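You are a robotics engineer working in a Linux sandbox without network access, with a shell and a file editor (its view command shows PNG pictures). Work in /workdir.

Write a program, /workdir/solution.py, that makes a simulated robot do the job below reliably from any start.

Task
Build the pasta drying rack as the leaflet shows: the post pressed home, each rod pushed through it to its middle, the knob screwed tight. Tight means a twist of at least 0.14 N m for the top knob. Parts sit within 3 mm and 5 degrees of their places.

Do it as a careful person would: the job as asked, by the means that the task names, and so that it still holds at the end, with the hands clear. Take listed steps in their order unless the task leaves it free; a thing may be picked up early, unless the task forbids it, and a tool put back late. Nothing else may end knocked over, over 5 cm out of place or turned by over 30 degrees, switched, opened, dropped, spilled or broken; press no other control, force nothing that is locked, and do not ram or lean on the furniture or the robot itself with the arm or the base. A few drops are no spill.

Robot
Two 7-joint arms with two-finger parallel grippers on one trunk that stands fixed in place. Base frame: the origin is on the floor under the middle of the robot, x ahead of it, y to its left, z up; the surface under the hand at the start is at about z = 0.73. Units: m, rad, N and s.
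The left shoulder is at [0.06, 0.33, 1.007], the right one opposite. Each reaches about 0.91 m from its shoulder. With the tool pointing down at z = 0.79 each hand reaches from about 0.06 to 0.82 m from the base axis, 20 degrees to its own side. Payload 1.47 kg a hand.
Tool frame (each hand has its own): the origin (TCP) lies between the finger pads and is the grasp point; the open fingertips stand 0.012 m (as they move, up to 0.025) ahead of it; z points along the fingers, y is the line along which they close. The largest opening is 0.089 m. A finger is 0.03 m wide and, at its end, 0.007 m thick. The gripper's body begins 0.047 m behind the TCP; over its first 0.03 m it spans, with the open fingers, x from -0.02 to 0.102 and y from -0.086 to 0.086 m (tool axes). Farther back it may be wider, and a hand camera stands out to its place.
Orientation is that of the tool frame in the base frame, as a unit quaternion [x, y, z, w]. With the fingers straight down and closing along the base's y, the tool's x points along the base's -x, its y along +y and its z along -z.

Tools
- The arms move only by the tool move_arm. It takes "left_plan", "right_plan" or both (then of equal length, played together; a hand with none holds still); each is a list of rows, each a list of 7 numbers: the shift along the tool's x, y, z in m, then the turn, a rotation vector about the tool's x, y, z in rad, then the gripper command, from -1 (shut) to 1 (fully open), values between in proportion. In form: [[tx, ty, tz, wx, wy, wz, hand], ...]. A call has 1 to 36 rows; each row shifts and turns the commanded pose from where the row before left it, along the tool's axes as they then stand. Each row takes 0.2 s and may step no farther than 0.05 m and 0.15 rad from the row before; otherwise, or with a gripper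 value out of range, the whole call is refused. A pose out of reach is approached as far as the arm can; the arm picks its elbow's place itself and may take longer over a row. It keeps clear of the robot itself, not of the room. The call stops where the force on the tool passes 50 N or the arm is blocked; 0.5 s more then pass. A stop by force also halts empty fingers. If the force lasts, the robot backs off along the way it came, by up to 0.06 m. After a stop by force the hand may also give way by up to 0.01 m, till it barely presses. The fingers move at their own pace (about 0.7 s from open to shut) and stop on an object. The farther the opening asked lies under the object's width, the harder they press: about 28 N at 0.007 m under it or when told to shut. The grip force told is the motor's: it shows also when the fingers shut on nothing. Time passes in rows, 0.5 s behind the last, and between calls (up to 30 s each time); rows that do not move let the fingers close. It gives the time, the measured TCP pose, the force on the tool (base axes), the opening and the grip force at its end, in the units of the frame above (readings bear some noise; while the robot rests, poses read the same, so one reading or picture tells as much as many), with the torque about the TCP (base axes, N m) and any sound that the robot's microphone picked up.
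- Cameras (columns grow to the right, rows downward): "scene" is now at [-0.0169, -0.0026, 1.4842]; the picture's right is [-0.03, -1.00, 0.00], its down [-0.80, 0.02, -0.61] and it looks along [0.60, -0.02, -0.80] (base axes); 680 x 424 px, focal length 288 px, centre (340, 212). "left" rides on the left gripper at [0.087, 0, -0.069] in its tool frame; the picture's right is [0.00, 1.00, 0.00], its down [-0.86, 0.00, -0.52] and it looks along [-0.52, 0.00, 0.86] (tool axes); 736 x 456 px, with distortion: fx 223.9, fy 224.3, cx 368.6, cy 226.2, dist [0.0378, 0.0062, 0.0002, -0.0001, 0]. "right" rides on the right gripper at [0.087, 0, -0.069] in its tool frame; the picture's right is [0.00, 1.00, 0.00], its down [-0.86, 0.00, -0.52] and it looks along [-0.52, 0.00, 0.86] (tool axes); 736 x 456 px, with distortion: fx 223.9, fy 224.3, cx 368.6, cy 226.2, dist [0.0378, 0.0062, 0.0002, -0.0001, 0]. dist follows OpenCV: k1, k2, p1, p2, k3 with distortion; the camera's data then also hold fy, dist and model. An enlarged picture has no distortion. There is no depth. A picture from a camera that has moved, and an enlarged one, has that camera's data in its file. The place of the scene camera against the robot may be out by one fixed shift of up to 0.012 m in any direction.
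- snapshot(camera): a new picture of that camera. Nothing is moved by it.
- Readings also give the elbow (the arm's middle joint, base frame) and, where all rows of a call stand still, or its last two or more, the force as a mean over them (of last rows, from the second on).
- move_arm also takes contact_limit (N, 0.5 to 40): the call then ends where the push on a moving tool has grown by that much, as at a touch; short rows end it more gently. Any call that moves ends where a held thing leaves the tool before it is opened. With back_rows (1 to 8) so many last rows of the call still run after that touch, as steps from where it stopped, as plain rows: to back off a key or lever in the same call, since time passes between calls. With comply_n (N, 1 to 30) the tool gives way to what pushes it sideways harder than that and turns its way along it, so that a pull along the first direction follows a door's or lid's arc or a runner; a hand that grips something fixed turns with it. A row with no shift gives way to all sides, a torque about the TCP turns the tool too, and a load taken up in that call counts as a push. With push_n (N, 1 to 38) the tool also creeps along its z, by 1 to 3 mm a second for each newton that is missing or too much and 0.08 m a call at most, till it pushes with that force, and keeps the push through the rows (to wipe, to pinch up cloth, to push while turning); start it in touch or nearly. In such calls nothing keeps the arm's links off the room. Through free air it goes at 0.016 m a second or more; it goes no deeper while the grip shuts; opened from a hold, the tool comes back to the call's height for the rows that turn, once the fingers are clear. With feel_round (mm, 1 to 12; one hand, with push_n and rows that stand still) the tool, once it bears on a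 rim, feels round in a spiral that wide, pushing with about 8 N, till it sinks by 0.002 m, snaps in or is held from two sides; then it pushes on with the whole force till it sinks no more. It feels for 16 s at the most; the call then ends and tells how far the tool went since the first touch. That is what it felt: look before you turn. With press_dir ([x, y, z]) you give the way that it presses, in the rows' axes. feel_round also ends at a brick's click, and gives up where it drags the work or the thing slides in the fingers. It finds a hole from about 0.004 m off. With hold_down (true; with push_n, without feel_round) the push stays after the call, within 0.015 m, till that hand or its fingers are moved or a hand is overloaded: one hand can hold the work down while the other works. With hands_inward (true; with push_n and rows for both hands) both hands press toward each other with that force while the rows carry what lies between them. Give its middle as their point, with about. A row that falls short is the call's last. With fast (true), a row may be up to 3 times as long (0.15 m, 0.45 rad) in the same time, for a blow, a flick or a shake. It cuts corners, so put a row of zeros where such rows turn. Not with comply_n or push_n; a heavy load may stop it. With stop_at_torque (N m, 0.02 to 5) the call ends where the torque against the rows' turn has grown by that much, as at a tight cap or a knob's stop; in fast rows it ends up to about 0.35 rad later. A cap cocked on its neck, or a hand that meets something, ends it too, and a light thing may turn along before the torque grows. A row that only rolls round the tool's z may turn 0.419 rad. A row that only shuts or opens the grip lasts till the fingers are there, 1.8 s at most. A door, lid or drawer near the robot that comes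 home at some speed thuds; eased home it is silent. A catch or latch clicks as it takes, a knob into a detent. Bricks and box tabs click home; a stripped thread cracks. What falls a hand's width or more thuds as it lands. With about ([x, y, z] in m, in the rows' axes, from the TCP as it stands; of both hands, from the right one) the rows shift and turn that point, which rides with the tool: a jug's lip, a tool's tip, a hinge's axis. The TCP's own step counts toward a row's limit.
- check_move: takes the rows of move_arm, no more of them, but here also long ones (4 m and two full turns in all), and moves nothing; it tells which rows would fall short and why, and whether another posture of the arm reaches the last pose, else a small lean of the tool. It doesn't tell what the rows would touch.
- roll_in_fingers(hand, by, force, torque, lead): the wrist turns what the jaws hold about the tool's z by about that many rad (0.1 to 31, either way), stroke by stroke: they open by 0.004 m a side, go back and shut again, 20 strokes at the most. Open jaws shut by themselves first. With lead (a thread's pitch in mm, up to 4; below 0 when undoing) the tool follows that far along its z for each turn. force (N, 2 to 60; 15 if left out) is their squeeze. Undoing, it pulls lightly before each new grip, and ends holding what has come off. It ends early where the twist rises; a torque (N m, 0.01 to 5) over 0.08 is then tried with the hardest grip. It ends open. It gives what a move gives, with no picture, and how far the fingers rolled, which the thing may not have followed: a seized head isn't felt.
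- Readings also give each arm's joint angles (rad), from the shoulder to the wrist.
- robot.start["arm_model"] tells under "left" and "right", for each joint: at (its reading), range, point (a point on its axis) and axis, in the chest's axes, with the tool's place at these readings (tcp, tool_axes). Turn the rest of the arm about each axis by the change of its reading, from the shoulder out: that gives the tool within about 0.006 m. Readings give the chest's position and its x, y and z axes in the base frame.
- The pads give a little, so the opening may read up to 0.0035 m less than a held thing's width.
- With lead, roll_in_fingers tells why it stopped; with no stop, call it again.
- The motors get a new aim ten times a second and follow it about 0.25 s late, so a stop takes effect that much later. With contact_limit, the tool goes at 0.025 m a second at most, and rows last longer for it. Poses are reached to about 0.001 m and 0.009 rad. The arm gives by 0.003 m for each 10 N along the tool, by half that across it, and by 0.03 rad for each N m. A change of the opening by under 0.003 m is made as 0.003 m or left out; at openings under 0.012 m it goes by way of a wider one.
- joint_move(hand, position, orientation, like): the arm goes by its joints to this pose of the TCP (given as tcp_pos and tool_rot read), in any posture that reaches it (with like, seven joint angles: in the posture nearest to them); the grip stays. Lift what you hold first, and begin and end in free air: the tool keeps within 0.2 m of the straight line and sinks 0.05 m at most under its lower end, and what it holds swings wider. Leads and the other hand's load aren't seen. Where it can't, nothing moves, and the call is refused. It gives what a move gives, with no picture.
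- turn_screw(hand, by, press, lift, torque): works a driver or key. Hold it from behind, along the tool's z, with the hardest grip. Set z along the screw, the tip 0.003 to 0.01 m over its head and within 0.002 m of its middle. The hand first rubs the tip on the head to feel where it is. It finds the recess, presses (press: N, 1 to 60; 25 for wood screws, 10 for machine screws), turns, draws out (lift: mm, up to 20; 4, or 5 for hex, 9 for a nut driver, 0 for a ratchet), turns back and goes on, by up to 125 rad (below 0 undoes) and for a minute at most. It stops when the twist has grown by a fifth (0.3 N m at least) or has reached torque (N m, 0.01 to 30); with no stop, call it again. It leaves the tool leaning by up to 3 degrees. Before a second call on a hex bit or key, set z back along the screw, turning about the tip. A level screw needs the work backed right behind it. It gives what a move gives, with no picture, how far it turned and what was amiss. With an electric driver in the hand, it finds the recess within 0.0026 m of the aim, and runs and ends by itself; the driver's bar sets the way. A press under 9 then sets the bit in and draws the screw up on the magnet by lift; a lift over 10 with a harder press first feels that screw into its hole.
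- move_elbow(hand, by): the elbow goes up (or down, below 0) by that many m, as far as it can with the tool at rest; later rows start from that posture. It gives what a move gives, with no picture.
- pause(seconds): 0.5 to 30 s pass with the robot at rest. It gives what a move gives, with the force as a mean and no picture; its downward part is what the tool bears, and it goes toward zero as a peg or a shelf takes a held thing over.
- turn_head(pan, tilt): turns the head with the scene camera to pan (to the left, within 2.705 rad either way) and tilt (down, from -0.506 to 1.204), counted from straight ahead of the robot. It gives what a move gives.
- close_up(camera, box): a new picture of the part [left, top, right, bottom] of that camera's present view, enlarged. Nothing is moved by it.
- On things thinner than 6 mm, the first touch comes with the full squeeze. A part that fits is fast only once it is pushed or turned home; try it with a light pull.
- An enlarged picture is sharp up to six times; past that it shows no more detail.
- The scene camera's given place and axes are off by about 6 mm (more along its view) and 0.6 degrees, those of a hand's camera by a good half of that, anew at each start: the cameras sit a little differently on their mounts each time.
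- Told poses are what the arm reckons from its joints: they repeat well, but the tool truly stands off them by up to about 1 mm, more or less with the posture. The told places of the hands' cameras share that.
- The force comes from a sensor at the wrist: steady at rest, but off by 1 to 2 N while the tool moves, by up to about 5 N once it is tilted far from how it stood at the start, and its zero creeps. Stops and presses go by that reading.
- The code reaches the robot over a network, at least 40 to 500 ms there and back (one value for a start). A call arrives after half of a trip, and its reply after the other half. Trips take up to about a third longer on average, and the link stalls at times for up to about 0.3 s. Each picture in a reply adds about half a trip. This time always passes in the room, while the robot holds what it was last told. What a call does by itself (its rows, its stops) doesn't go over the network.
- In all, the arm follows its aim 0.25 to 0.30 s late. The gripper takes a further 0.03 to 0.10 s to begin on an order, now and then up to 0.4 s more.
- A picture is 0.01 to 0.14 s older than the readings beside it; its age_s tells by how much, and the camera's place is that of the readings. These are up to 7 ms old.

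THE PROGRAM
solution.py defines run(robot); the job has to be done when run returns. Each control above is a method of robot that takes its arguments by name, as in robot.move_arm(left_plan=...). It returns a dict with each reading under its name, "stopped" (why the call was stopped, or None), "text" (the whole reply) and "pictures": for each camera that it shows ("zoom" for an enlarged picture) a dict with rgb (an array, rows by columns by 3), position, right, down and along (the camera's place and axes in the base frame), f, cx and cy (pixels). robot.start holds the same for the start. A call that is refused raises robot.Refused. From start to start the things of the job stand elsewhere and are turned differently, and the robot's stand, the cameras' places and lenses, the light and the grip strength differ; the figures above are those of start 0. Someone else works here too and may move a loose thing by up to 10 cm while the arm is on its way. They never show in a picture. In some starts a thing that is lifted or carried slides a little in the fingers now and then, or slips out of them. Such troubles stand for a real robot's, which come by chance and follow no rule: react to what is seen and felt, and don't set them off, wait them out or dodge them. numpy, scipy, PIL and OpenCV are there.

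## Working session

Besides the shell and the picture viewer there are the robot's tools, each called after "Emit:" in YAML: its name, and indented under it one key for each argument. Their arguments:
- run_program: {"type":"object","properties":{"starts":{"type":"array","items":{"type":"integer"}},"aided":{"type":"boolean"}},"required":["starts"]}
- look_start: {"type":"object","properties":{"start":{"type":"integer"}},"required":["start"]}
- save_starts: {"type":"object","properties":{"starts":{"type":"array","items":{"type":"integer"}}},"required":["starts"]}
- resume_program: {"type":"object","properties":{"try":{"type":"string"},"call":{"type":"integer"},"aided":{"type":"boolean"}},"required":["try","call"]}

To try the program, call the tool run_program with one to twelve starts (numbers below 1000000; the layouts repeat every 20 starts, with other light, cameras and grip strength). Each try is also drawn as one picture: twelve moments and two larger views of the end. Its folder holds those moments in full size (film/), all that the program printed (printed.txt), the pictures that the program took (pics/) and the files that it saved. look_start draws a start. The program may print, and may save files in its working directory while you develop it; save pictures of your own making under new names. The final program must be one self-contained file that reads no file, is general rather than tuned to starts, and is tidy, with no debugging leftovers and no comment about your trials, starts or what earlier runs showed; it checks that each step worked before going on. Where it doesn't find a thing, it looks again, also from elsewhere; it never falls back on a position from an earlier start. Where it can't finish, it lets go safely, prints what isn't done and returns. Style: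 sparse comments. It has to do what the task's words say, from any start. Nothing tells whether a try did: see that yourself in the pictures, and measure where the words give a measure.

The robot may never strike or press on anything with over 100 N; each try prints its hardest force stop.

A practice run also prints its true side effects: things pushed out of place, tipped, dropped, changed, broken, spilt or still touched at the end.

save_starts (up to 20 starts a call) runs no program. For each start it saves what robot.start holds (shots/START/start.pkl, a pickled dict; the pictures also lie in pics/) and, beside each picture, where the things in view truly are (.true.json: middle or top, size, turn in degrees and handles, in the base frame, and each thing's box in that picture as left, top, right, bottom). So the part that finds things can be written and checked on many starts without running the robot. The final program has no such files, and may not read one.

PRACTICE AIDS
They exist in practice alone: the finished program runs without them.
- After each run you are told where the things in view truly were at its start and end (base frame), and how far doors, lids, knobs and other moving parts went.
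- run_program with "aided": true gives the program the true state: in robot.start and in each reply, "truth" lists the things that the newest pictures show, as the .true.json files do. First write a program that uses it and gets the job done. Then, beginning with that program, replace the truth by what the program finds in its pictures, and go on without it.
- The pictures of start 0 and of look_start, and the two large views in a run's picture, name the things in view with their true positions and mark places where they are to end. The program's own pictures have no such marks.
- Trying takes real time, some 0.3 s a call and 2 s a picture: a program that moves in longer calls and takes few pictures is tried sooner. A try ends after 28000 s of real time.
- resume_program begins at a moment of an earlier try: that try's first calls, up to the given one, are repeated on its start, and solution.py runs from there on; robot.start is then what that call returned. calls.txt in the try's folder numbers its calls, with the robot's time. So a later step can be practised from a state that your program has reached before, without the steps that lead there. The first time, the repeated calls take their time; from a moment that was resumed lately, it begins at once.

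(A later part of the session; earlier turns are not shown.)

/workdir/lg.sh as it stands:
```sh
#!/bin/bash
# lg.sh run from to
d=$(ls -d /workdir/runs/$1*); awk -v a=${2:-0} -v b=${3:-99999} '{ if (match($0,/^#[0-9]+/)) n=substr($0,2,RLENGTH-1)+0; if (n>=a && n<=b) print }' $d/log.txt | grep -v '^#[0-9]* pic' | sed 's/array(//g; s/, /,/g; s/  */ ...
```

View /workdir/m.png

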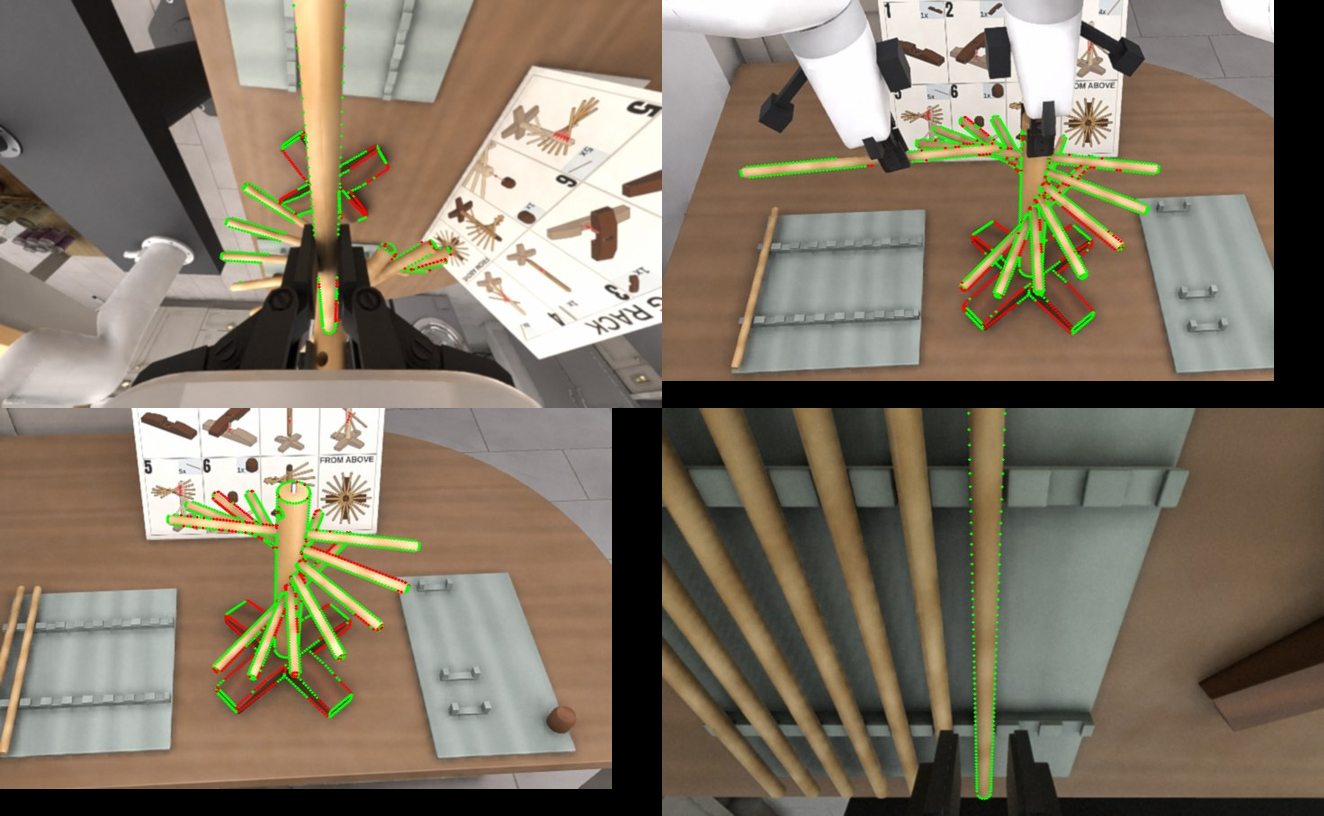

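```bash
cd /workdir && for r in 1 7; do grep -A6 'examine rod' runs/016_start$r/log.txt | grep -v '[0-9] pic' | grep -E 'examine|contact_limit=6|L n=[0-9]+  p|held' | sed -E 's/  */ /g; s/F=.*q=/q=/; s/examine rod \(array\(\[([^,]*,[^,]*,[^,]*),.*/EX \1/' | cut -c1-120 | paste - - - | cut -c1-260; done | head -28; ./lg.sh 016_start6 126 163 190 | grep -v -E 'trim|sight' | tail -26
```

```text
 EX 440.59, 223.39, 753.69	#120 t=212.3 L n=5 p=[0.4331, 0.2236, 0.8385] q=[1.4, 0.2, -1.1, 2.3, 0.3, 1.0, 0.1] ey=0.27 	#122 t=216.3 L n=5 contact_limit=6 p=[0.4176, 0.2238, 0.7697] q=[1.2, 0.3, -0.9, 2.4, 0.5, 0.8, -0.1] ey=0.23 
#123 t=217.4 L n=1 p=[0.4173, 0.2241, 0.7695] q=[1.2, 0.3, -0.9, 2.4, 0.5, 0.8, -0.1] ey=0.23 	 held [ 25.7 0.29 10.94 -77.39 77.68 -63.18]	 EX 440.13, 253.35, 753.88
#168 t=295.9 L n=5 p=[0.4331, 0.2541, 0.8385] q=[2.0, -0.2, -1.8, 2.4, -0.2, 0.9, 0.4] ey=0.38 	#170 t=299.9 L n=5 contact_limit=6 p=[0.4198, 0.2538, 0.7692] q=[2.2, -0.4, -2.1, 2.4, -0.5, 0.8, 0.5] ey=0.41 	#171 t=301.1 L n=1 p=[0.4197, 0.2538, 0.7692] q=[2.2
 held [ 23.32 0.05 11.34 -77.17 77.59 -63.59]	 EX 438.91, 285.46, 755.84	#207 t=367.0 L n=5 p=[0.4313, 0.2869, 0.8404] q=[1.8, -0.3, -1.6, 2.4, -0.3, 1.0, 0.4] ey=0.41 
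#209 t=371.1 L n=5 contact_limit=6 p=[0.419, 0.2872, 0.7756] q=[2.0, -0.4, -1.9, 2.4, -0.5, 0.8, 0.5] ey=0.43 ['stopped 	#210 t=372.1 L n=1 p=[0.4192, 0.2873, 0.7757] q=[2.0, -0.4, -1.9, 2.4, -0.5, 0.8, 0.5] ey=0.43 	#211 t=373.3 L n=2 p=[0.4309, 0.2878, 0.834
 held None	 EX 440.18, 285.4 , 753.89	#215 t=378.6 L n=5 p=[0.4325, 0.2856, 0.8384] q=[1.8, -0.2, -1.7, 2.4, -0.3, 1.0, 0.3] ey=0.39 
#217 t=382.6 L n=4 contact_limit=6 p=[0.4185, 0.2854, 0.77] q=[2.1, -0.4, -2.0, 2.4, -0.5, 0.8, 0.5] ey=0.42 	#218 t=383.8 L n=1 p=[0.4186, 0.2856, 0.7701] q=[2.1, -0.4, -2.0, 2.4, -0.5, 0.8, 0.5] ey=0.42 	 held [ 24.41 -0.11 11.7 -77.64 77.45 -63.62]
 EX 440.31, 315.7 , 753.83	#261 t=460.3 L n=5 p=[0.4333, 0.3169, 0.8394] q=[1.7, -0.4, -1.6, 2.4, -0.4, 1.0, 0.4] ey=0.43 	#263 t=464.5 L n=5 contact_limit=6 p=[0.4208, 0.3166, 0.775] q=[1.9, -0.5, -1.9, 2.4, -0.6, 0.8, 0.5] ey=0.45 ['stopped 
#264 t=465.4 L n=1 p=[0.4209, 0.3165, 0.7752] q=[1.9, -0.5, -1.9, 2.4, -0.6, 0.8, 0.5] ey=0.45 	#265 t=466.6 L n=2 p=[0.4323, 0.3168, 0.8338] q=[1.7, -0.4, -1.7, 2.4, -0.4, 1.0, 0.4] ey=0.43 	 held None
 EX 440.12, 315.52, 753.87	#269 t=472.1 L n=5 p=[0.4315, 0.3159, 0.839] q=[1.7, -0.3, -1.6, 2.4, -0.3, 1.0, 0.3] ey=0.41 	#271 t=476.1 L n=5 contact_limit=6 p=[0.4173, 0.3163, 0.7697] q=[2.0, -0.4, -2.0, 2.5, -0.5, 0.8, 0.4] ey=0.44 
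#272 t=477.3 L n=1 p=[0.4174, 0.3163, 0.7698] q=[2.0, -0.4, -2.0, 2.5, -0.5, 0.8, 0.4] ey=0.44 	 held [ 25.32 0.02 11.29 -77.4 77.77 -63.58]	 EX 440.18, 345.74, 754.24
#309 t=545.6 L n=5 p=[0.4323, 0.3475, 0.84] q=[1.6, -0.4, -1.6, 2.4, -0.5, 1.0, 0.3] ey=0.44 	#310 t=546.8 L n=2 p=[0.4324, 0.3453, 0.8388] q=[1.6, -0.4, -1.6, 2.4, -0.5, 1.0, 0.3] ey=0.44 	#312 t=550.9 L n=5 contact_limit=6 p=[0.4179, 0.3454, 0.7692] q=[1.9, 
#313 t=552.0 L n=1 p=[0.418, 0.3456, 0.7694] q=[1.9, -0.5, -1.9, 2.4, -0.6, 0.8, 0.4] ey=0.46 	 held [ 25.25 -0.41 10.84 -77.59 77.67 -63.55]	 EX 440.34, 374.73, 753.98
#349 t=620.1 L n=5 p=[0.4321, 0.3755, 0.839] q=[1.6, -0.5, -1.6, 2.3, -0.5, 1.1, 0.3] ey=0.47 	#351 t=624.4 L n=4 contact_limit=6 p=[0.4196, 0.3756, 0.7744] q=[1.8, -0.5, -1.9, 2.4, -0.7, 0.9, 0.4] ey=0.48 ['stopped	#352 t=625.3 L n=1 p=[0.4197, 0.3755, 0.7745
#353 t=626.5 L n=2 p=[0.431, 0.3759, 0.8328] q=[1.6, -0.5, -1.7, 2.4, -0.5, 1.0, 0.3] ey=0.46 	 held None	 EX 440.45, 374.75, 753.87
#357 t=631.9 L n=5 p=[0.4321, 0.3754, 0.838] q=[1.6, -0.4, -1.7, 2.4, -0.5, 1.0, 0.3] ey=0.44 	#359 t=635.9 L n=5 contact_limit=6 p=[0.4186, 0.3757, 0.7696] q=[1.8, -0.5, -2.0, 2.4, -0.6, 0.9, 0.4] ey=0.47 	#360 t=637.1 L n=1 p=[0.4186, 0.3758, 0.7697] q=[1.8,
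 held [ 24.53 0.6 11.18 -78.18 77.49 -63.79]	 EX 440.67, 405.37, 753.41	#404 t=717.8 L n=5 p=[0.4335, 0.4063, 0.8385] q=[1.5, -0.5, -1.6, 2.3, -0.6, 1.1, 0.3] ey=0.48 
#406 t=721.9 L n=4 contact_limit=6 p=[0.4205, 0.4061, 0.7746] q=[1.7, -0.6, -1.9, 2.4, -0.8, 0.9, 0.4] ey=0.50 ['stopped	#407 t=722.9 L n=1 p=[0.4206, 0.406, 0.7747] q=[1.7, -0.6, -1.9, 2.4, -0.8, 0.9, 0.4] ey=0.50 	#408 t=724.1 L n=2 p=[0.4321, 0.4069, 0.8341
 held None	 EX 441.12, 405.27, 754.15	#412 t=729.7 L n=5 p=[0.4338, 0.4055, 0.8396] q=[1.5, -0.5, -1.7, 2.3, -0.6, 1.1, 0.2] ey=0.47 
#414 t=733.7 L n=5 contact_limit=6 p=[0.4187, 0.4057, 0.7703] q=[1.7, -0.5, -1.9, 2.4, -0.7, 0.9, 0.3] ey=0.49 	#415 t=734.9 L n=1 p=[0.4186, 0.4055, 0.7703] q=[1.7, -0.5, -1.9, 2.4, -0.7, 0.9, 0.3] ey=0.49 	 held [ 24.51 -0.06 11.62 -77.68 77.64 -63.37]
 EX 447. , 435.29, 754.77	#461 t=818.7 L n=5 p=[0.4391, 0.4356, 0.8401] q=[1.5, -0.5, -1.7, 2.3, -0.6, 1.1, 0.2] ey=0.48 	#463 t=822.8 L n=5 contact_limit=6 p=[0.4247, 0.4354, 0.7695] q=[1.7, -0.6, -1.9, 2.3, -0.8, 1.0, 0.3] ey=0.51 
#464 t=824.0 L n=1 p=[0.4247, 0.4358, 0.7698] q=[1.7, -0.6, -1.9, 2.3, -0.8, 1.0, 0.3] ey=0.51 	 held [ 24.97 0.04 11.32 -77.58 77.75 -63.54]	
 EX 490.02, 123.85, 753.9 	#119 t=207.5 L n=5 p=[0.4824, 0.1244, 0.8388] q=[1.1, 0.4, -0.7, 2.0, 0.4, 1.1, 0.2] ey=0.21 	#121 t=211.3 L n=5 contact_limit=6 p=[0.4683, 0.1252, 0.7704] q=[1.1, 0.5, -0.7, 2.1, 0.5, 0.9, 0.1] ey=0.19 
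#122 t=212.4 L n=1 p=[0.4683, 0.1251, 0.7707] q=[1.1, 0.5, -0.7, 2.1, 0.5, 0.9, 0.1] ey=0.19 	 held [ 24.54 1.5 12.26 -77.85 77.23 -63.33]	 EX 490.27, 155.22, 753.37
#166 t=284.4 L n=5 p=[0.4827, 0.1547, 0.8383] q=[1.2, 0.4, -0.9, 2.1, 0.5, 1.1, 0.0] ey=0.20 	#168 t=288.2 L n=4 contact_limit=6 p=[0.4687, 0.1545, 0.7701] q=[1.2, 0.5, -0.8, 2.1, 0.6, 0.9, -0.1] ey=0.18 	#169 t=289.3 L n=1 p=[0.4685, 0.1544, 0.7699] q=[1.2, 0
 held [ 24.2 -0.45 11.58 -77.45 77.14 -63.48]	 EX 490.28, 186.37, 754.36	#205 t=351.5 L n=5 p=[0.4821, 0.1875, 0.8393] q=[2.4, -0.5, -2.0, 2.1, -0.4, 1.1, 0.6] ey=0.40 
#207 t=355.3 L n=5 contact_limit=6 p=[0.4683, 0.1866, 0.7704] q=[2.5, -0.6, -2.1, 2.2, -0.6, 0.9, 0.7] ey=0.41 	#208 t=356.4 L n=1 p=[0.4682, 0.1865, 0.7706] q=[2.5, -0.6, -2.1, 2.2, -0.6, 0.9, 0.7] ey=0.41 	 held [ 24.67 0.21 11.6 -77.59 77.56 -63.33]
 EX 490.27, 216.67, 754.23	#252 t=430.0 L n=5 p=[0.482, 0.2166, 0.838] q=[2.2, -0.6, -1.9, 2.1, -0.6, 1.1, 0.7] ey=0.44 	#254 t=433.8 L n=5 contact_limit=6 p=[0.467, 0.2162, 0.7701] q=[2.3, -0.7, -2.0, 2.2, -0.7, 1.0, 0.8] ey=0.45 
#139 t=207.8 L n=3 p=[0.4945,0.1835,0.898] F=[0.32,-0.19,-0.16] T=[0.02,0.04,-0.02] op=0.0118/27.5 q=[1.4,0.0,-1.2,2.3,0.3,0.8,1.7] ey=0.31 
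#140 t=212.6 L n=21 contact_limit=3 p=[0.4982,0.1399,0.8974] F=[0.39,-0.11,-0.17] T=[0.0,0.04,-0.01] op=0.0118/28.0 q=[1.5,0.1,-1.2,2.2,0.4,0.8,1.7] ey=0.27 
#141 t=214.3 L n=5 contact_limit=3 p=[0.498,0.1365,0.8972] F=[0.33,-0.07,-0.13] T=[0.02,0.04,0.0] op=0.0118/27.7 q=[1.5,0.1,-1.1,2.2,0.4,0.8,1.7] ey=0.27 
#142 t=215.3 L n=1 p=[0.498,0.1365,0.8973] F=[0.32,-0.05,0.02] T=[0.02,0.04,0.0] op=0.0285/0.0 q=[1.5,0.1,-1.1,2.2,0.4,0.8,1.7] ey=0.27 
#143 t=218.5 L n=13 p=[0.5293,0.3584,0.9237] F=[0.3,-0.1,-0.1] T=[0.01,0.03,-0.01] op=0.0285/0.0 q=[1.7,-0.2,-1.8,2.1,0.0,1.0,1.6] ey=0.40 
 rod offset [ -0.05 -3.26 133.65 1.54 0.11 0. ] at [0.4952 0.1646 0.8794] rack [506.89 31.81 729.82 0.1 0.28 -4.64] true [0.496,0.157,0.879] [0.508,0.033,0.903]
 d015 offset [[0.89,0.8,0.91,0.6],[0.89,0.94,0.97,0.87]]
#146 t=221.3 L n=9 p=[0.4829,0.2914,0.8846] F=[0.36,-0.28,0.01] T=[0.0,0.05,-0.01] op=0.0285/0.1 q=[1.2,-0.1,-1.2,2.4,0.1,0.8,1.6] ey=0.37 
#147 t=222.3 L n=1 p=[0.484,0.2918,0.8845] F=[0.26,-0.02,0.09] T=[0.0,0.03,0.01] op=0.0118/28.2 q=[1.2,-0.1,-1.2,2.4,0.1,0.8,1.6] ey=0.37 
#148 t=224.3 L n=7 p=[0.484,0.2926,0.8923] F=[0.29,-0.17,-0.61] T=[0.12,0.04,0.0] op=0.0118/27.7 q=[1.2,-0.2,-1.2,2.4,0.1,0.8,1.6] ey=0.37 
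#149 t=229.1 L n=21 contact_limit=3 p=[0.4873,0.2481,0.8918] F=[0.57,-0.01,-0.3] T=[0.03,0.04,0.06] op=0.0118/28.4 q=[1.3,-0.1,-1.1,2.3,0.1,0.8,1.7] ey=0.35 
#150 t=233.9 L n=21 contact_limit=3 p=[0.4913,0.2041,0.8911] F=[0.81,-0.23,-0.27] T=[0.02,0.03,0.08] op=0.0118/27.9 q=[1.3,-0.0,-1.1,2.3,0.2,0.8,1.7] ey=0.32 
#151 t=238.7 L n=21 contact_limit=3 p=[0.4952,0.16,0.8907] F=[1.2,0.05,-0.14] T=[0.02,0.06,0.09] op=0.0118/27.9 q=[1.3,0.1,-1.0,2.3,0.3,0.8,1.7] ey=0.29 
#152 t=239.7 L n=1 p=[0.4951,0.16,0.8907] F=[0.52,-0.05,0.06] T=[0.01,0.03,0.0] op=0.0285/0.1 q=[1.3,0.1,-1.0,2.3,0.3,0.8,1.7] ey=0.29 
#153 t=241.7 L n=7 p=[0.5382,0.2357,0.9311] F=[0.5,-0.1,0.1] T=[0.02,0.06,-0.01] op=0.0285/0.1 q=[1.2,0.2,-1.2,2.1,0.4,1.0,1.5] ey=0.28 
#154 t=242.7 L n=2 p=[0.5394,0.2339,0.9298] F=[0.2,0.0,-0.1] T=[0.0,0.01,0.0] op=0.0285/0.0 q=[1.2,0.2,-1.2,2.1,0.4,1.0,1.5] ey=0.28 
 rod offset [ 0.03 -0.08 -6.86 -0.06 0.19 0. ] at [0.508 0.0244 0.8817] rack [506.89 31.41 729.31 0.06 0.18 -4.67] true [0.508,0.026,0.882] [0.508,0.033,0.903]
 d016 offset [[0.94,0.85,0.84,0.48],[0.86,0.92,0.96,0.9]]
#157 t=245.5 L n=9 p=[0.4968,0.1501,0.8902] F=[0.4,-0.18,0.05] T=[0.0,0.05,-0.01] op=0.0285/0.2 q=[1.4,0.1,-1.1,2.2,0.4,0.8,1.7] ey=0.28 
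#158 t=246.7 L n=1 p=[0.4967,0.1501,0.8902] F=[0.33,0.11,-0.02] T=[0.0,0.04,-0.01] op=0.0118/28.0 q=[1.4,0.1,-1.1,2.2,0.4,0.8,1.7] ey=0.28 
#159 t=248.5 L n=6 contact_limit=3 p=[0.4961,0.1567,0.8902] F=[0.3,0.02,0.03] T=[0.03,0.04,-0.01] op=0.0118/27.8 q=[1.4,0.1,-1.1,2.2,0.4,0.8,1.7] ey=0.28 
#160 t=249.6 L n=1 p=[0.496,0.1567,0.8903] F=[0.29,0.0,-0.04] T=[-0.01,0.03,-0.01] op=0.0285/0.0 q=[1.4,0.1,-1.1,2.2,0.4,0.8,1.7] ey=0.28 
#161 t=251.6 L n=7 p=[0.5392,0.2314,0.9302] F=[0.1,0.0,0.2] T=[0.02,0.01,0.0] op=0.0285/0.0 q=[1.3,0.2,-1.2,2.1,0.5,1.0,1.5] ey=0.27 
 rod offset [-0.05 -0.01 -0.56 -0.19 0.25 -0. ] at [0.5073 0.0308 0.8815] rack [506.73 31.57 728.97 0.06 0.17 -4.69] true [0.508,0.033,0.882] [0.508,0.033,0.903]
 d017 offset [[0.95,0.86,0.84,0.41],[0.87,0.89,0.94,0.88]]
== step 5 rod 2 after call 163 cpu 13 wall 290
```

```bash
cd /workdir && ls && ls dev && wc -l dev/*.py && cat dev/build.sh
```

```text
dev
dev_old1
lg.sh
m.png
mont.py
pics
runs
shots
solution.py
start0
build.sh
col.py
dbg0.py
dbg1.py
draw.py
g1.py
g2.py
g3.py
g4.py
kin.py
lib0.py
p1_base.py
p1_geo.py
p2_search.py
p2_shapes.py
p2_vision.py
p3_arm.py
p4_eyes.py
p5_job.py
t1.py
t2.py
t3.py
x1.py
   27 dev/col.py
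   35 dev/dbg0.py
   78 dev/dbg1.py
   17 dev/draw.py
   16 dev/g1.py
   22 dev/g2.py
   40 dev/g3.py
   40 dev/g4.py
   51 dev/kin.py
   50 dev/lib0.py
   74 dev/p1_base.py
   13 dev/p1_geo.py
  142 dev/p2_search.py
  147 dev/p2_shapes.py
  208 dev/p2_vision.py
  112 dev/p3_arm.py
   43 dev/p4_eyes.py
  579 dev/p5_job.py
   20 dev/t1.py
   30 dev/t2.py
   22 dev/t3.py
   23 dev/x1.py
 1789 total
#!/bin/bash
cd /workdir/dev
if [ "$1" = final ]; then cat p1_base.py p1_geo.py p2_vision.py p2_shapes.py p2_search.py p3_arm.py p4_eyes.py p5_job.py > ../solution.py
else cat p1_base.py p1_geo.py p2_vision.py p2_shapes.py p2_search.py p3_arm.py p4_eyes.py p5_job.py dbg0.py draw.py dbg1.py $2 > ../solution.py; fi
python3 -c "import ast;ast.parse(open('/workdir/solution.py').read())" && (python3 -m pyflakes ../solution.py 2>/dev/null | head)
```

```bash
cd /workdir && cat dev/p1_base.py dev/p1_geo.py dev/p3_arm.py
```

```text
"""Builds the pasta drying rack: feet, post, nine rods, knob."""
import cv2
import numpy as np
from numpy.linalg import inv, norm
from scipy.spatial.transform import Rotation

PI = np.pi
EX, EY, EZ = np.eye(3)
MM = 0.001
DEG = PI / 180
FULL_OPENING = 0.089


class Trouble(Exception):
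    """A step didn't work out."""


def unit(v):
    v = np.asarray(v, float)
    return v / np.maximum(norm(v, axis=-1, keepdims=True), 1e-12)


def rot(w):
    return Rotation.from_rotvec(np.asarray(w, float)).as_matrix()


def rotvec(R):
    return Rotation.from_matrix(R).as_rotvec()


def pose(p=(0, 0, 0), R=None):
    T = np.eye(4)
    T[:3, 3] = p
    if R is not None:
        T[:3, :3] = R
    return T


def spin(w):
    return pose(R=rot(w))


def carry(T, X):
    return np.asarray(X, float) @ T[:3, :3].T + T[:3, 3]


def wrap(a, period=2 * PI):
    return (a + period / 2) % period - period / 2


def heading(v):
    return np.arctan2(v[1], v[0])


def toward(a):
    return np.stack([np.cos(a), np.sin(a), 0 * np.asarray(a)], -1)


def down(azimuth, lean=0.0):
    """Fingers down with the camera toward azimuth; lean tips the wrist to the camera's side."""
    return rot(EZ * azimuth) @ rot(EY * lean) @ np.diag([1.0, -1.0, -1.0])


def between(a, b):
    """The least rotation vector that takes direction a to b."""
    axis = np.cross(a, b)
    return unit(axis) * np.arctan2(norm(axis), np.dot(a, b))


def camera_pose(pic):
    axes = np.column_stack([pic["right"], pic["down"], pic["along"]])
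    return pose(pic["position"], Rotation.from_matrix(axes).as_matrix())


# The kit's dimensions; FOOT, NOTCH, MORTISE and TENON are half-widths, then the height.
FOOT = (0.12, 0.023, 0.03)
FOOT_END, FOOT_FLAT, NOTCH, BEVEL = 0.018, 0.06, 0.0237, 0.002
MORTISE = (0.0126, 0.0076)
TENON, TENON_BEVEL = (0.012, 0.007, 0.0268), 0.0025
POST_RADIUS, POST_HEIGHT, STUD_HEIGHT = 0.018, 0.3, 0.013
HOLE_RADIUS = 0.0063
HOLES = [(0.1225 + 0.01954 * k, (100 + 20 * k) * DEG) for k in range(9)]
PLAIN_HOLES = HOLES[:7] + HOLES[8:]
ROD_RADIUS, ROD_HALF = 0.006, 0.15
KNOB_RADIUS, KNOB_HEIGHT = 0.017, 0.03


class Arm:
    """One arm: keeps the commanded pose and turns goals into rows."""

    def __init__(self, robot, side):
        self.robot, self.side = robot, side
        model = robot.start["arm_model"][side]
        self.shoulder = np.add(model["point"][0], robot.start["chest position"])
        self.roll_sign = np.sign(np.dot(model["axis"][6], model["tool_axes"][2]))
        self.heard = []
        self.read(robot.start)
        self.aim = self.tcp.copy()
        self.width = FULL_OPENING
        self.source = None

    def read(self, reply):
        self.reply = reply
        get = lambda name: reply[f"{self.side}_{name}"]
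        self.tcp = pose(get("tcp_pos"), Rotation.from_quat(get("tool_rot")).as_matrix())
        self.force = np.array(reply.get(f"{self.side}_mean force", get("contact_force")))
        self.torque = np.array(get("wrist_torque"))
        self.opening = get("opening")
        self.joints = np.array(get("joint angles"))
        self.heard += [line for line in reply["text"].splitlines() if line.startswith("heard")]

    def outward(self, p):
        return heading(np.asarray(p) - self.shoulder)

    def row(self, shift=(0, 0, 0), turn=(0, 0, 0)):
        hand = np.clip(2 * self.width / FULL_OPENING - 1, -1, 1)
        return [float(v) for v in (*shift, *turn, hand)]

    def path(self, A, B, step, turn):
        """Poses from A to B; the wrist rolls the way that keeps it off its limit."""
        swing = between(A[:3, 2], B[:3, 2])
        roll = heading((rot(swing) @ A[:3, :3]).T @ B[:3, 0])
        if abs(roll) > 1.2:
            sweep = wrap(self.outward(B[:3, 3]) - self.outward(self.tcp[:3, 3]))
            done = heading((rot(between(self.tcp[:3, 2], A[:3, 2])) @ self.tcp[:3, :3]).T @ A[:3, 0])
            wrist = self.joints[6] * self.roll_sign + done + sweep
            roll = min(roll + np.array([0, 2 * PI, -2 * PI]), key=lambda r: abs(wrist + r) + 0.1 * abs(r))
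        shift = B[:3, 3] - A[:3, 3]
        n = int(max(1, np.ceil(norm(shift) / step), np.ceil(np.hypot(norm(swing), roll) / turn)))
        return [pose(A[:3, 3] + shift * s, rot(swing * s) @ A[:3, :3] @ rot(EZ * roll * s))
                for s in np.arange(1, n + 1) / n]

    def play(self, poses, rest=0, **options):
        """Runs through poses; gives why it stopped, or None."""
        poses = list(poses) + [poses[-1]] * rest
        for first in range(0, len(poses), 36):
            rows = []
            for T in poses[first:first + 36]:
                step = inv(self.aim) @ T
                rows.append(self.row(step[:3, 3], rotvec(step[:3, :3])))
                self.aim = T
            self.read(self.robot.move_arm(**{f"{self.side}_plan": rows}, **options))
            if self.reply["stopped"]:
                self.aim = self.tcp.copy()
                return self.reply["stopped"]
        return None

    def move(self, *goals, step=0.04, turn=0.14, **options):
        poses, A = [], self.aim
        for B in goals:
            poses += self.path(A, B, step, turn)
            A = B
        return self.play(poses, **options)

    def miss(self, T):
        D = inv(T) @ self.tcp
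        return norm(D[:3, 3]), norm(rotvec(D[:3, :3]))

    def go(self, *goals, **options):
        """A move through free air that has to arrive."""
        stopped = self.move(*goals, **options)
        for _ in range(2):
            far, off = self.miss(goals[-1])
            if stopped or (far < 2 * MM and off < 0.015):
                break
            self.aim = self.tcp.copy()
            stopped = self.move(goals[-1], **options)
        far, off = self.miss(goals[-1])
        if far > 5 * MM or off > 0.04:
            self.aim = self.tcp.copy()
            raise Trouble(f"the {self.side} hand fell short by {far:.3f} m ({stopped or 'out of reach'})")

    def trim(self, goal, step=0.01):
        """A short move that ends as near to goal as the arm can."""
        self.go(goal, step=step, rest=2)
        for _ in range(2):
            far, off = self.miss(goal)
            if far < 0.8 * MM and off < 0.008:
                break
            D = inv(goal) @ self.tcp
            self.aim = goal @ pose(0.6 * D[:3, 3], rot(0.6 * rotvec(D[:3, :3])))
            self.move(goal, rest=2)

    def take_posture(self, joints):
        """Swings the elbow, with the tool staying where it is."""
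        self.read(self.robot.joint_move(hand=self.side, position=self.aim[:3, 3].tolist(), like=joints,
                                        orientation=Rotation.from_matrix(self.aim[:3, :3]).as_quat().tolist()))
        self.aim = self.tcp.copy()

    def grip(self, width):
        self.width = width
        self.play([self.aim])
        return self.opening

    def rest(self, seconds=0.5):
        self.read(self.robot.pause(seconds=seconds))
        return self.force
```

```bash
cd /workdir && cat dev/p5_job.py | head -300
```

```text
NAMES = {LOWER: "lower foot", CROSS: "cross foot", POST: "post", ROD: "rod", KNOB: "knob"}
GOOD_MATCH = 0.6
ELBOW_OUT = [0.86, -0.78, -0.84, 2.18, -0.56, 1.55, 0.2]
ENTRY = 95 * DEG  # the side from which the rods go in
DROOP = 1.4 * DEG  # of a half-inserted rod, from the play in its hole
ROD_LEAN = 0.2


def levelled(T):
    return pose(T[:3, 3], rot(between(T[:3, 2], EZ)) @ T[:3, :3])


def backed(T, distance):
    """The tool pose T, drawn back along the fingers."""
    return T @ pose(-EZ * distance)


def raised(T, height):
    return pose(EZ * height) @ T


def lengthwise(p, axis, up):
    """A rod's frame at p: z along axis, y as near to up as can be."""
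    side = unit(np.cross(up, axis))
    return pose(p, np.column_stack([side, np.cross(axis, side), axis]))


def rod_hold(along, depth, lean=ROD_LEAN):
    """The tool's pose in a rod's frame, with the hand's camera toward z."""
    R = LYING.T @ down(0, lean)
    return pose(along * EZ - depth * R[:, 2], R)


def hanging(offset):
    """A loose rod's pose in its hole, with its middle this far out."""
    return spin(EX * DROOP * (offset > POST_RADIUS)) @ pose(EZ * offset)


class Bench:
    """Finding, taking and measuring parts round the rack."""

    def __init__(self, robot):
        self.robot = robot
        self.left, self.right = Arm(robot, "left"), Arm(robot, "right")
        self.left.heard = self.right.heard
        self.eyes = Eyes(robot, {"left": self.left, "right": self.right})
        self.table = 0.73
        self.rack = self.post = self.last_rod = None
        self.built = []

    def from_rack(self, p):
        return (np.asarray(p) - self.rack.T[:3, 3]) * [1, 1, 0]

    def travel(self, arm, goal, height=0.14, **options):
        """Goes to goal, crossing at least this high over the table, and over the rack if that is in the way."""
        if self.post and norm(self.from_rack(np.linspace(arm.aim[:3, 3], goal[:3, 3], 30)), axis=1).min() < 0.17:
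            height = max(height, 0.39)
        z = self.table + height
        way = [raised(arm.aim, z - arm.aim[2, 3])] if arm.aim[2, 3] < z - 0.005 else []
        if goal[2, 3] < z - 0.005:
            way.append(raised(goal, z - goal[2, 3]))
        arm.go(*way, goal, **options)

    def park(self, *arms):
        for arm in arms:
            goal = pose(arm.shoulder * [1, 1, 0] + [0.33, 0.12 * np.sign(arm.shoulder[1]), self.table + 0.32], down(0))
            if arm.miss(goal)[0] > 0.01:
                self.travel(arm, goal, 0.3)
            if norm(arm.joints - ELBOW_OUT) > 0.3:
                arm.take_posture(ELBOW_OUT)

    def table_view(self):
        area = [(x, y, self.table) for x in (0.25, 0.85) for y in (-0.7, 0.7)]
        return self.eyes.view("scene", np.array(area))

    def bare_spots(self, radius, own=None):
        """Places on the table and how much bare wood lies round each, the part own aside."""
        view = self.table_view()
        wood, dark, pale = (overhead(view, name, self.table) for name in ("wood", "dark", "pale"))
        bare, cells = wood - dark - pale > 0.4, at_height(self.table)
        if own:
            local = np.abs(carry(inv(own.T), cells) - own.shape.box.mean(0))[..., :2]
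            bare |= np.all(local < np.ptp(own.shape.box, axis=0)[:2] / 2 + 0.04, axis=2) & (wood > 0.3)
        room = cv2.distanceTransform(cv2.medianBlur(bare.astype(np.uint8), 5), cv2.DIST_L2, 5) * CELL
        return cells.reshape(-1, 3), np.minimum(room.ravel(), radius)

    def sightings(self, arm, shape):
        """Rough poses of loose parts of a shape: by the head first, then by the hand from several places."""
        if shape is ROD and self.last_rod is not None:
            yield self.last_rod
        self.park(arm)
        found = guesses(self.table_view(), shape, self.table, known=self.built)
        if shape is ROD:
            found.sort(key=lambda T: norm(self.from_rack(T[:3, 3])))
        if shape in (LOWER, CROSS):
            found.sort(key=lambda T: -self.likeness([self.eyes.view("scene", corners(shape, T), 0.04)], shape, T))
        yield from found[:4]
        side = np.sign(arm.shoulder[1])
        for x, y in ((0.4, 0.36), (0.5, 0.5), (0.28, 0.25)):
            self.travel(arm, pose((x, y * side, self.table + 0.38), down(0, -0.45)), 0.38)
            yield from guesses(self.eyes.view(arm.side), shape, self.table, known=self.built)[:3]

    def likeness(self, views, shape, T):
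        """How much more the foot at T looks like this one than like the other."""
        other = CROSS if shape is LOWER else LOWER
        return fit_lying(views, shape, T, 15 * MM)[1] - fit_lying(views, other, T, 15 * MM)[1]

    def examine(self, arm, shape, T, grasp):
        """Looks at a sighting from above. Gives the part's pose and the view, or None."""
        distance = 0.19 + np.ptp(shape.box, axis=0).max() / 3
        for _ in range(3):
            centre, hand = middle(shape, T), grasp(T)
            lean = -hand[:3, 2] @ toward(heading(hand[:3, 0])) if shape is KNOB else -0.3
            self.travel(arm, self.eyes.stand(arm, centre, heading(hand[:3, 0]), lean, distance), rest=1)
            near = guesses(self.eyes.view(arm.side, corners(shape, T), 0.12), shape, self.table, centre, self.built)
            for T in sorted(near, key=lambda T: norm(middle(shape, T) - centre))[:3]:
                view = self.eyes.view(arm.side, corners(shape, T), 0.025)
                T, share = fit_lying([view], shape, T)
                if share > GOOD_MATCH and (shape not in (LOWER, CROSS) or self.likeness([view], shape, T) > 0):
                    break
            else:
                return None
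            if norm(middle(shape, T) - centre) < 0.045:
                return T, view
        return None

    def pick(self, arm, shape, grasp, width, opening=FULL_OPENING):
        """Finds a loose part and takes it by grasp(pose). Gives its pose in the hand."""
        arm.width = opening
        for T in self.sightings(arm, shape):
            for _ in range(3):
                seen = self.examine(arm, shape, T, grasp)
                if not seen:
                    break
                T = seen[0]
                held = self.take(arm, shape, *seen, grasp, width)
                if held is not None:
                    return held
        raise Trouble(f"no {NAMES[shape]} could be picked up")

    def take(self, arm, shape, T, first_view, grasp, width):
        """Closes in on a part and grips it. Gives its pose in the hand, or None if it has moved or was missed."""
        self.travel(arm, backed(grasp(T), 0.07), 0.07, rest=1)
        body = Body(shape, Frame(T, 0.003, 0.02))
        view = self.eyes.view(arm.side, corners(shape, T))
        fit([(first_view, [body]), (view, [body])], 3 * MM)
        if match(view, body) < GOOD_MATCH:
            return None
        goal, opening = grasp(body.T), arm.width
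        stopped = arm.move(backed(goal, 0.05), goal, step=0.02, contact_limit=6)
        if (stopped and arm.miss(goal)[0] > 3 * MM) or abs(arm.grip(0) - width + 0.0015) > 0.004:
            self.let_go(arm, opening)
            return None
        arm.source = goal
        return inv(arm.tcp) @ body.T

    def in_hand(self, arm, shape, held):
        """Measures how a held part sits in the fingers."""
        view = self.eyes.view(arm.side, corners(shape, arm.tcp @ held), 0.02)
        body = Body(shape, view.frames[0], Frame(held, [0.006, 0.002, 0.006], 0.05))
        fit([(view, [body])], 8 * MM)
        if arm.opening < 0.005 or match(view, body) < GOOD_MATCH:
            raise Trouble(f"the {NAMES[shape]} has slipped")
        return body.frames[1].T

    def let_go(self, arm, opening=FULL_OPENING):
        arm.grip(opening)
        arm.source = None
        arm.go(backed(arm.aim, 0.06))

    def put_down(self, arm, goal):
        """Sets the held part on the table with the tool at goal."""
        self.travel(arm, raised(goal, 0.04), max(arm.aim[2, 3] - self.table, 0.2), step=0.025, turn=0.1)
        arm.move(raised(goal, -0.012), step=0.004, contact_limit=4)
        self.let_go(arm, arm.opening + 0.008)

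    def measure(self, views, extra=(), reach=4 * MM):
        """Fits the rack, and the extra bodies with it. Gives how well the feet match in the best view."""
        self.rack.T = levelled(raised(self.rack.T, self.table - self.rack.T[2, 3]))
        self.rack.restart([0.003, 0.003, 0.001], [0.002, 0.002, 0.03])
        self.eyes.mount["scene"].restart(0.001, 0.001)
        fit([(view, self.built + list(extra)) for view in views], reach)
        self.eyes.mount["scene"].restart()
        self.rack.restart()
        return max(match(view, foot, [*self.built, *extra]) for view in views for foot in self.built[:2])

    def sight(self, arm, shape, held, views):
        """Measures the rack and a held part together. Gives the part's pose in the hand."""
        part = Body(shape, Frame(arm.tcp, 0.003, 0.03), Frame(held))
        if self.measure(views, [part]) < GOOD_MATCH:
            raise Trouble("the rack is not where it was")
        if max(match(view, part, self.built) for view in views) < GOOD_MATCH:
            raise Trouble(f"the {NAMES[shape]} has slipped")
        return inv(arm.tcp) @ part.T

    def rack_points(self):
        top = 0.36 if self.post else 0.04
        return carry(self.rack.T, [(x, y, z) for x in (-0.12, 0.12) for y in (-0.12, 0.12) for z in (0, top)])

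    def find_rack(self):
        """Looks for the rack afresh, in case it has been shifted."""
        before, wide = self.rack.T.copy(), self.table_view()
        starts = [before]
        for T in guesses(wide, LOWER, self.table, before[:3, 3]):
            turn = wrap(heading(T[:3, 0]) - heading(before[:3, 0]), PI / min(len(self.built), 2))
            starts.append(pose([*T[:2, 3], self.table], rot(EZ * turn) @ before[:3, :3]))
        for start in starts:
            self.rack.T = start
            view = self.eyes.view("scene", self.rack_points(), 0.03)
            self.rack.restart([0.01, 0.01, 0], [0, 0, 0.08])
            fit([(view, self.built[:3])], 12 * MM)
            if self.measure([view]) > GOOD_MATCH:
                return
        self.rack.T = before
        raise Trouble("the rack can't be made out")

    def from_side(self, target, points):
        """A view by the left hand from beside the target."""
        arm, azimuth = self.left, 1.7
        R = down(azimuth - PI / 2) @ rot(-EX * 0.45)
        arm.width = 0.01
        goal = pose(target + 0.19 * toward(azimuth) + 0.14 * EZ - R @ self.eyes.mount[arm.side].T[:3, 3], R)
        if arm.miss(goal)[0] > 0.01:
            self.travel(arm, goal, goal[2, 3] - self.table, rest=2)
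        return self.eyes.view(arm.side, points)

    def recover(self):
        """Frees both hands, laying back what they carry, and parks them."""
        for arm in (self.left, self.right):
            arm.rest()
            arm.aim = arm.tcp.copy()
            if arm.source is not None and arm.opening > 0.005:
                arm.go(raised(arm.aim, 0.05), step=0.01)
                self.put_down(arm, arm.source)
            else:
                self.let_go(arm, min(arm.opening + 0.02, FULL_OPENING))
            self.park(arm)


class Job(Bench):
    """The leaflet's steps."""

    def foot_grasp(self, arm, T, wish=None):
        """A top grasp beside the notch, with the camera over the notch."""
        yaw = heading(T[:3, 0])

        def cost(azimuth):
            turns = [wrap(azimuth - arm.outward(T[:3, 3]))]
            if wish is not None:
                turns.append(turns[0] + wrap(wish - azimuth, PI))
            return max(np.abs(turns))

        flip = min((0, PI), key=lambda flip: cost(yaw + flip))
        return T @ spin(EZ * flip) @ pose((-0.045, 0, 0.027), down(0))

    def set_lower_foot(self):
        """Lays the lower foot where both hands reach it and the rods will have room."""
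        self.park(self.left, self.right)
        T = next(self.sightings(self.right, LOWER), None)
        if T is None:
            raise Trouble("no lower foot was found")
        cells, room = self.bare_spots(0.17, Body(LOWER, Frame(T)))
        reach = np.maximum(*(norm((cells - arm.shoulder)[:, :2], axis=1) for arm in (self.left, self.right)))
        spot = cells[np.argmax(room - 0.7 * np.maximum(reach - 0.58, 0) - 0.15 * norm(cells - T[:3, 3], axis=1))]
        yaw = ENTRY - HOLES[0][1]
        arm = self.left if T[1, 3] > 0 else self.right
        held = self.pick(arm, LOWER, lambda T: self.foot_grasp(arm, T, yaw), 2 * FOOT[1])
        now = heading((arm.tcp @ held)[:3, 0])
        goal = pose(spot, rot(EZ * (now + wrap(yaw - now, PI))))
        arm.go(raised(arm.aim, 0.05), raised(goal, 0.05) @ inv(held), step=0.025, rest=1)
        held = self.in_hand(arm, LOWER, held)
        arm.move(raised(goal, 0.012) @ inv(held), step=0.02)
        arm.move(raised(goal, -0.008) @ inv(held), step=0.003, contact_limit=4)
        T = levelled(arm.tcp @ held)
        self.let_go(arm)
        self.calibrate(T)

    def calibrate(self, T):
        """Works out how the cameras sit on their mounts, from views of the lower foot."""
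        foot = Body(LOWER, Frame(T, 0.008, [0.001, 0.001, 0.04]))
        views = []
        for arm, other in ((self.left, self.right), (self.right, self.left)):
            self.park(other)
            for turn, lean, distance in ((1.6, 0.15, 0.19), (1.6, -0.55, 0.25), (0, -0.2, 0.2), (-1.6, -0.55, 0.25), (-1.6, 0.15, 0.19)):
                self.travel(arm, self.eyes.stand(arm, T[:3, 3], arm.outward(T[:3, 3]) + turn, lean, distance), 0.08, rest=1)
                views.append(self.eyes.view(arm.side, corners(LOWER, T), 0.02))
        self.park(self.right)
        views.append(self.eyes.view("scene", corners(LOWER, T), 0.03))
        for name, mount in self.eyes.mount.items():
            mount.restart(*((0.01, 0.012) if name == "scene" else (0.005, 0.008)))
        fit([(view, [foot]) for view in views], 15 * MM)
        failed = min(match(view, foot) for view in views) < GOOD_MATCH
        for mount in self.eyes.mount.values():
            mount.T = mount.prior if failed else mount.T
            mount.restart()
        if failed:
            raise Trouble("the lower foot moved while it was looked at")
        self.rack = foot.frames[0].restart()
        self.table = self.rack.T[2, 3]
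        self.built = [foot]
```

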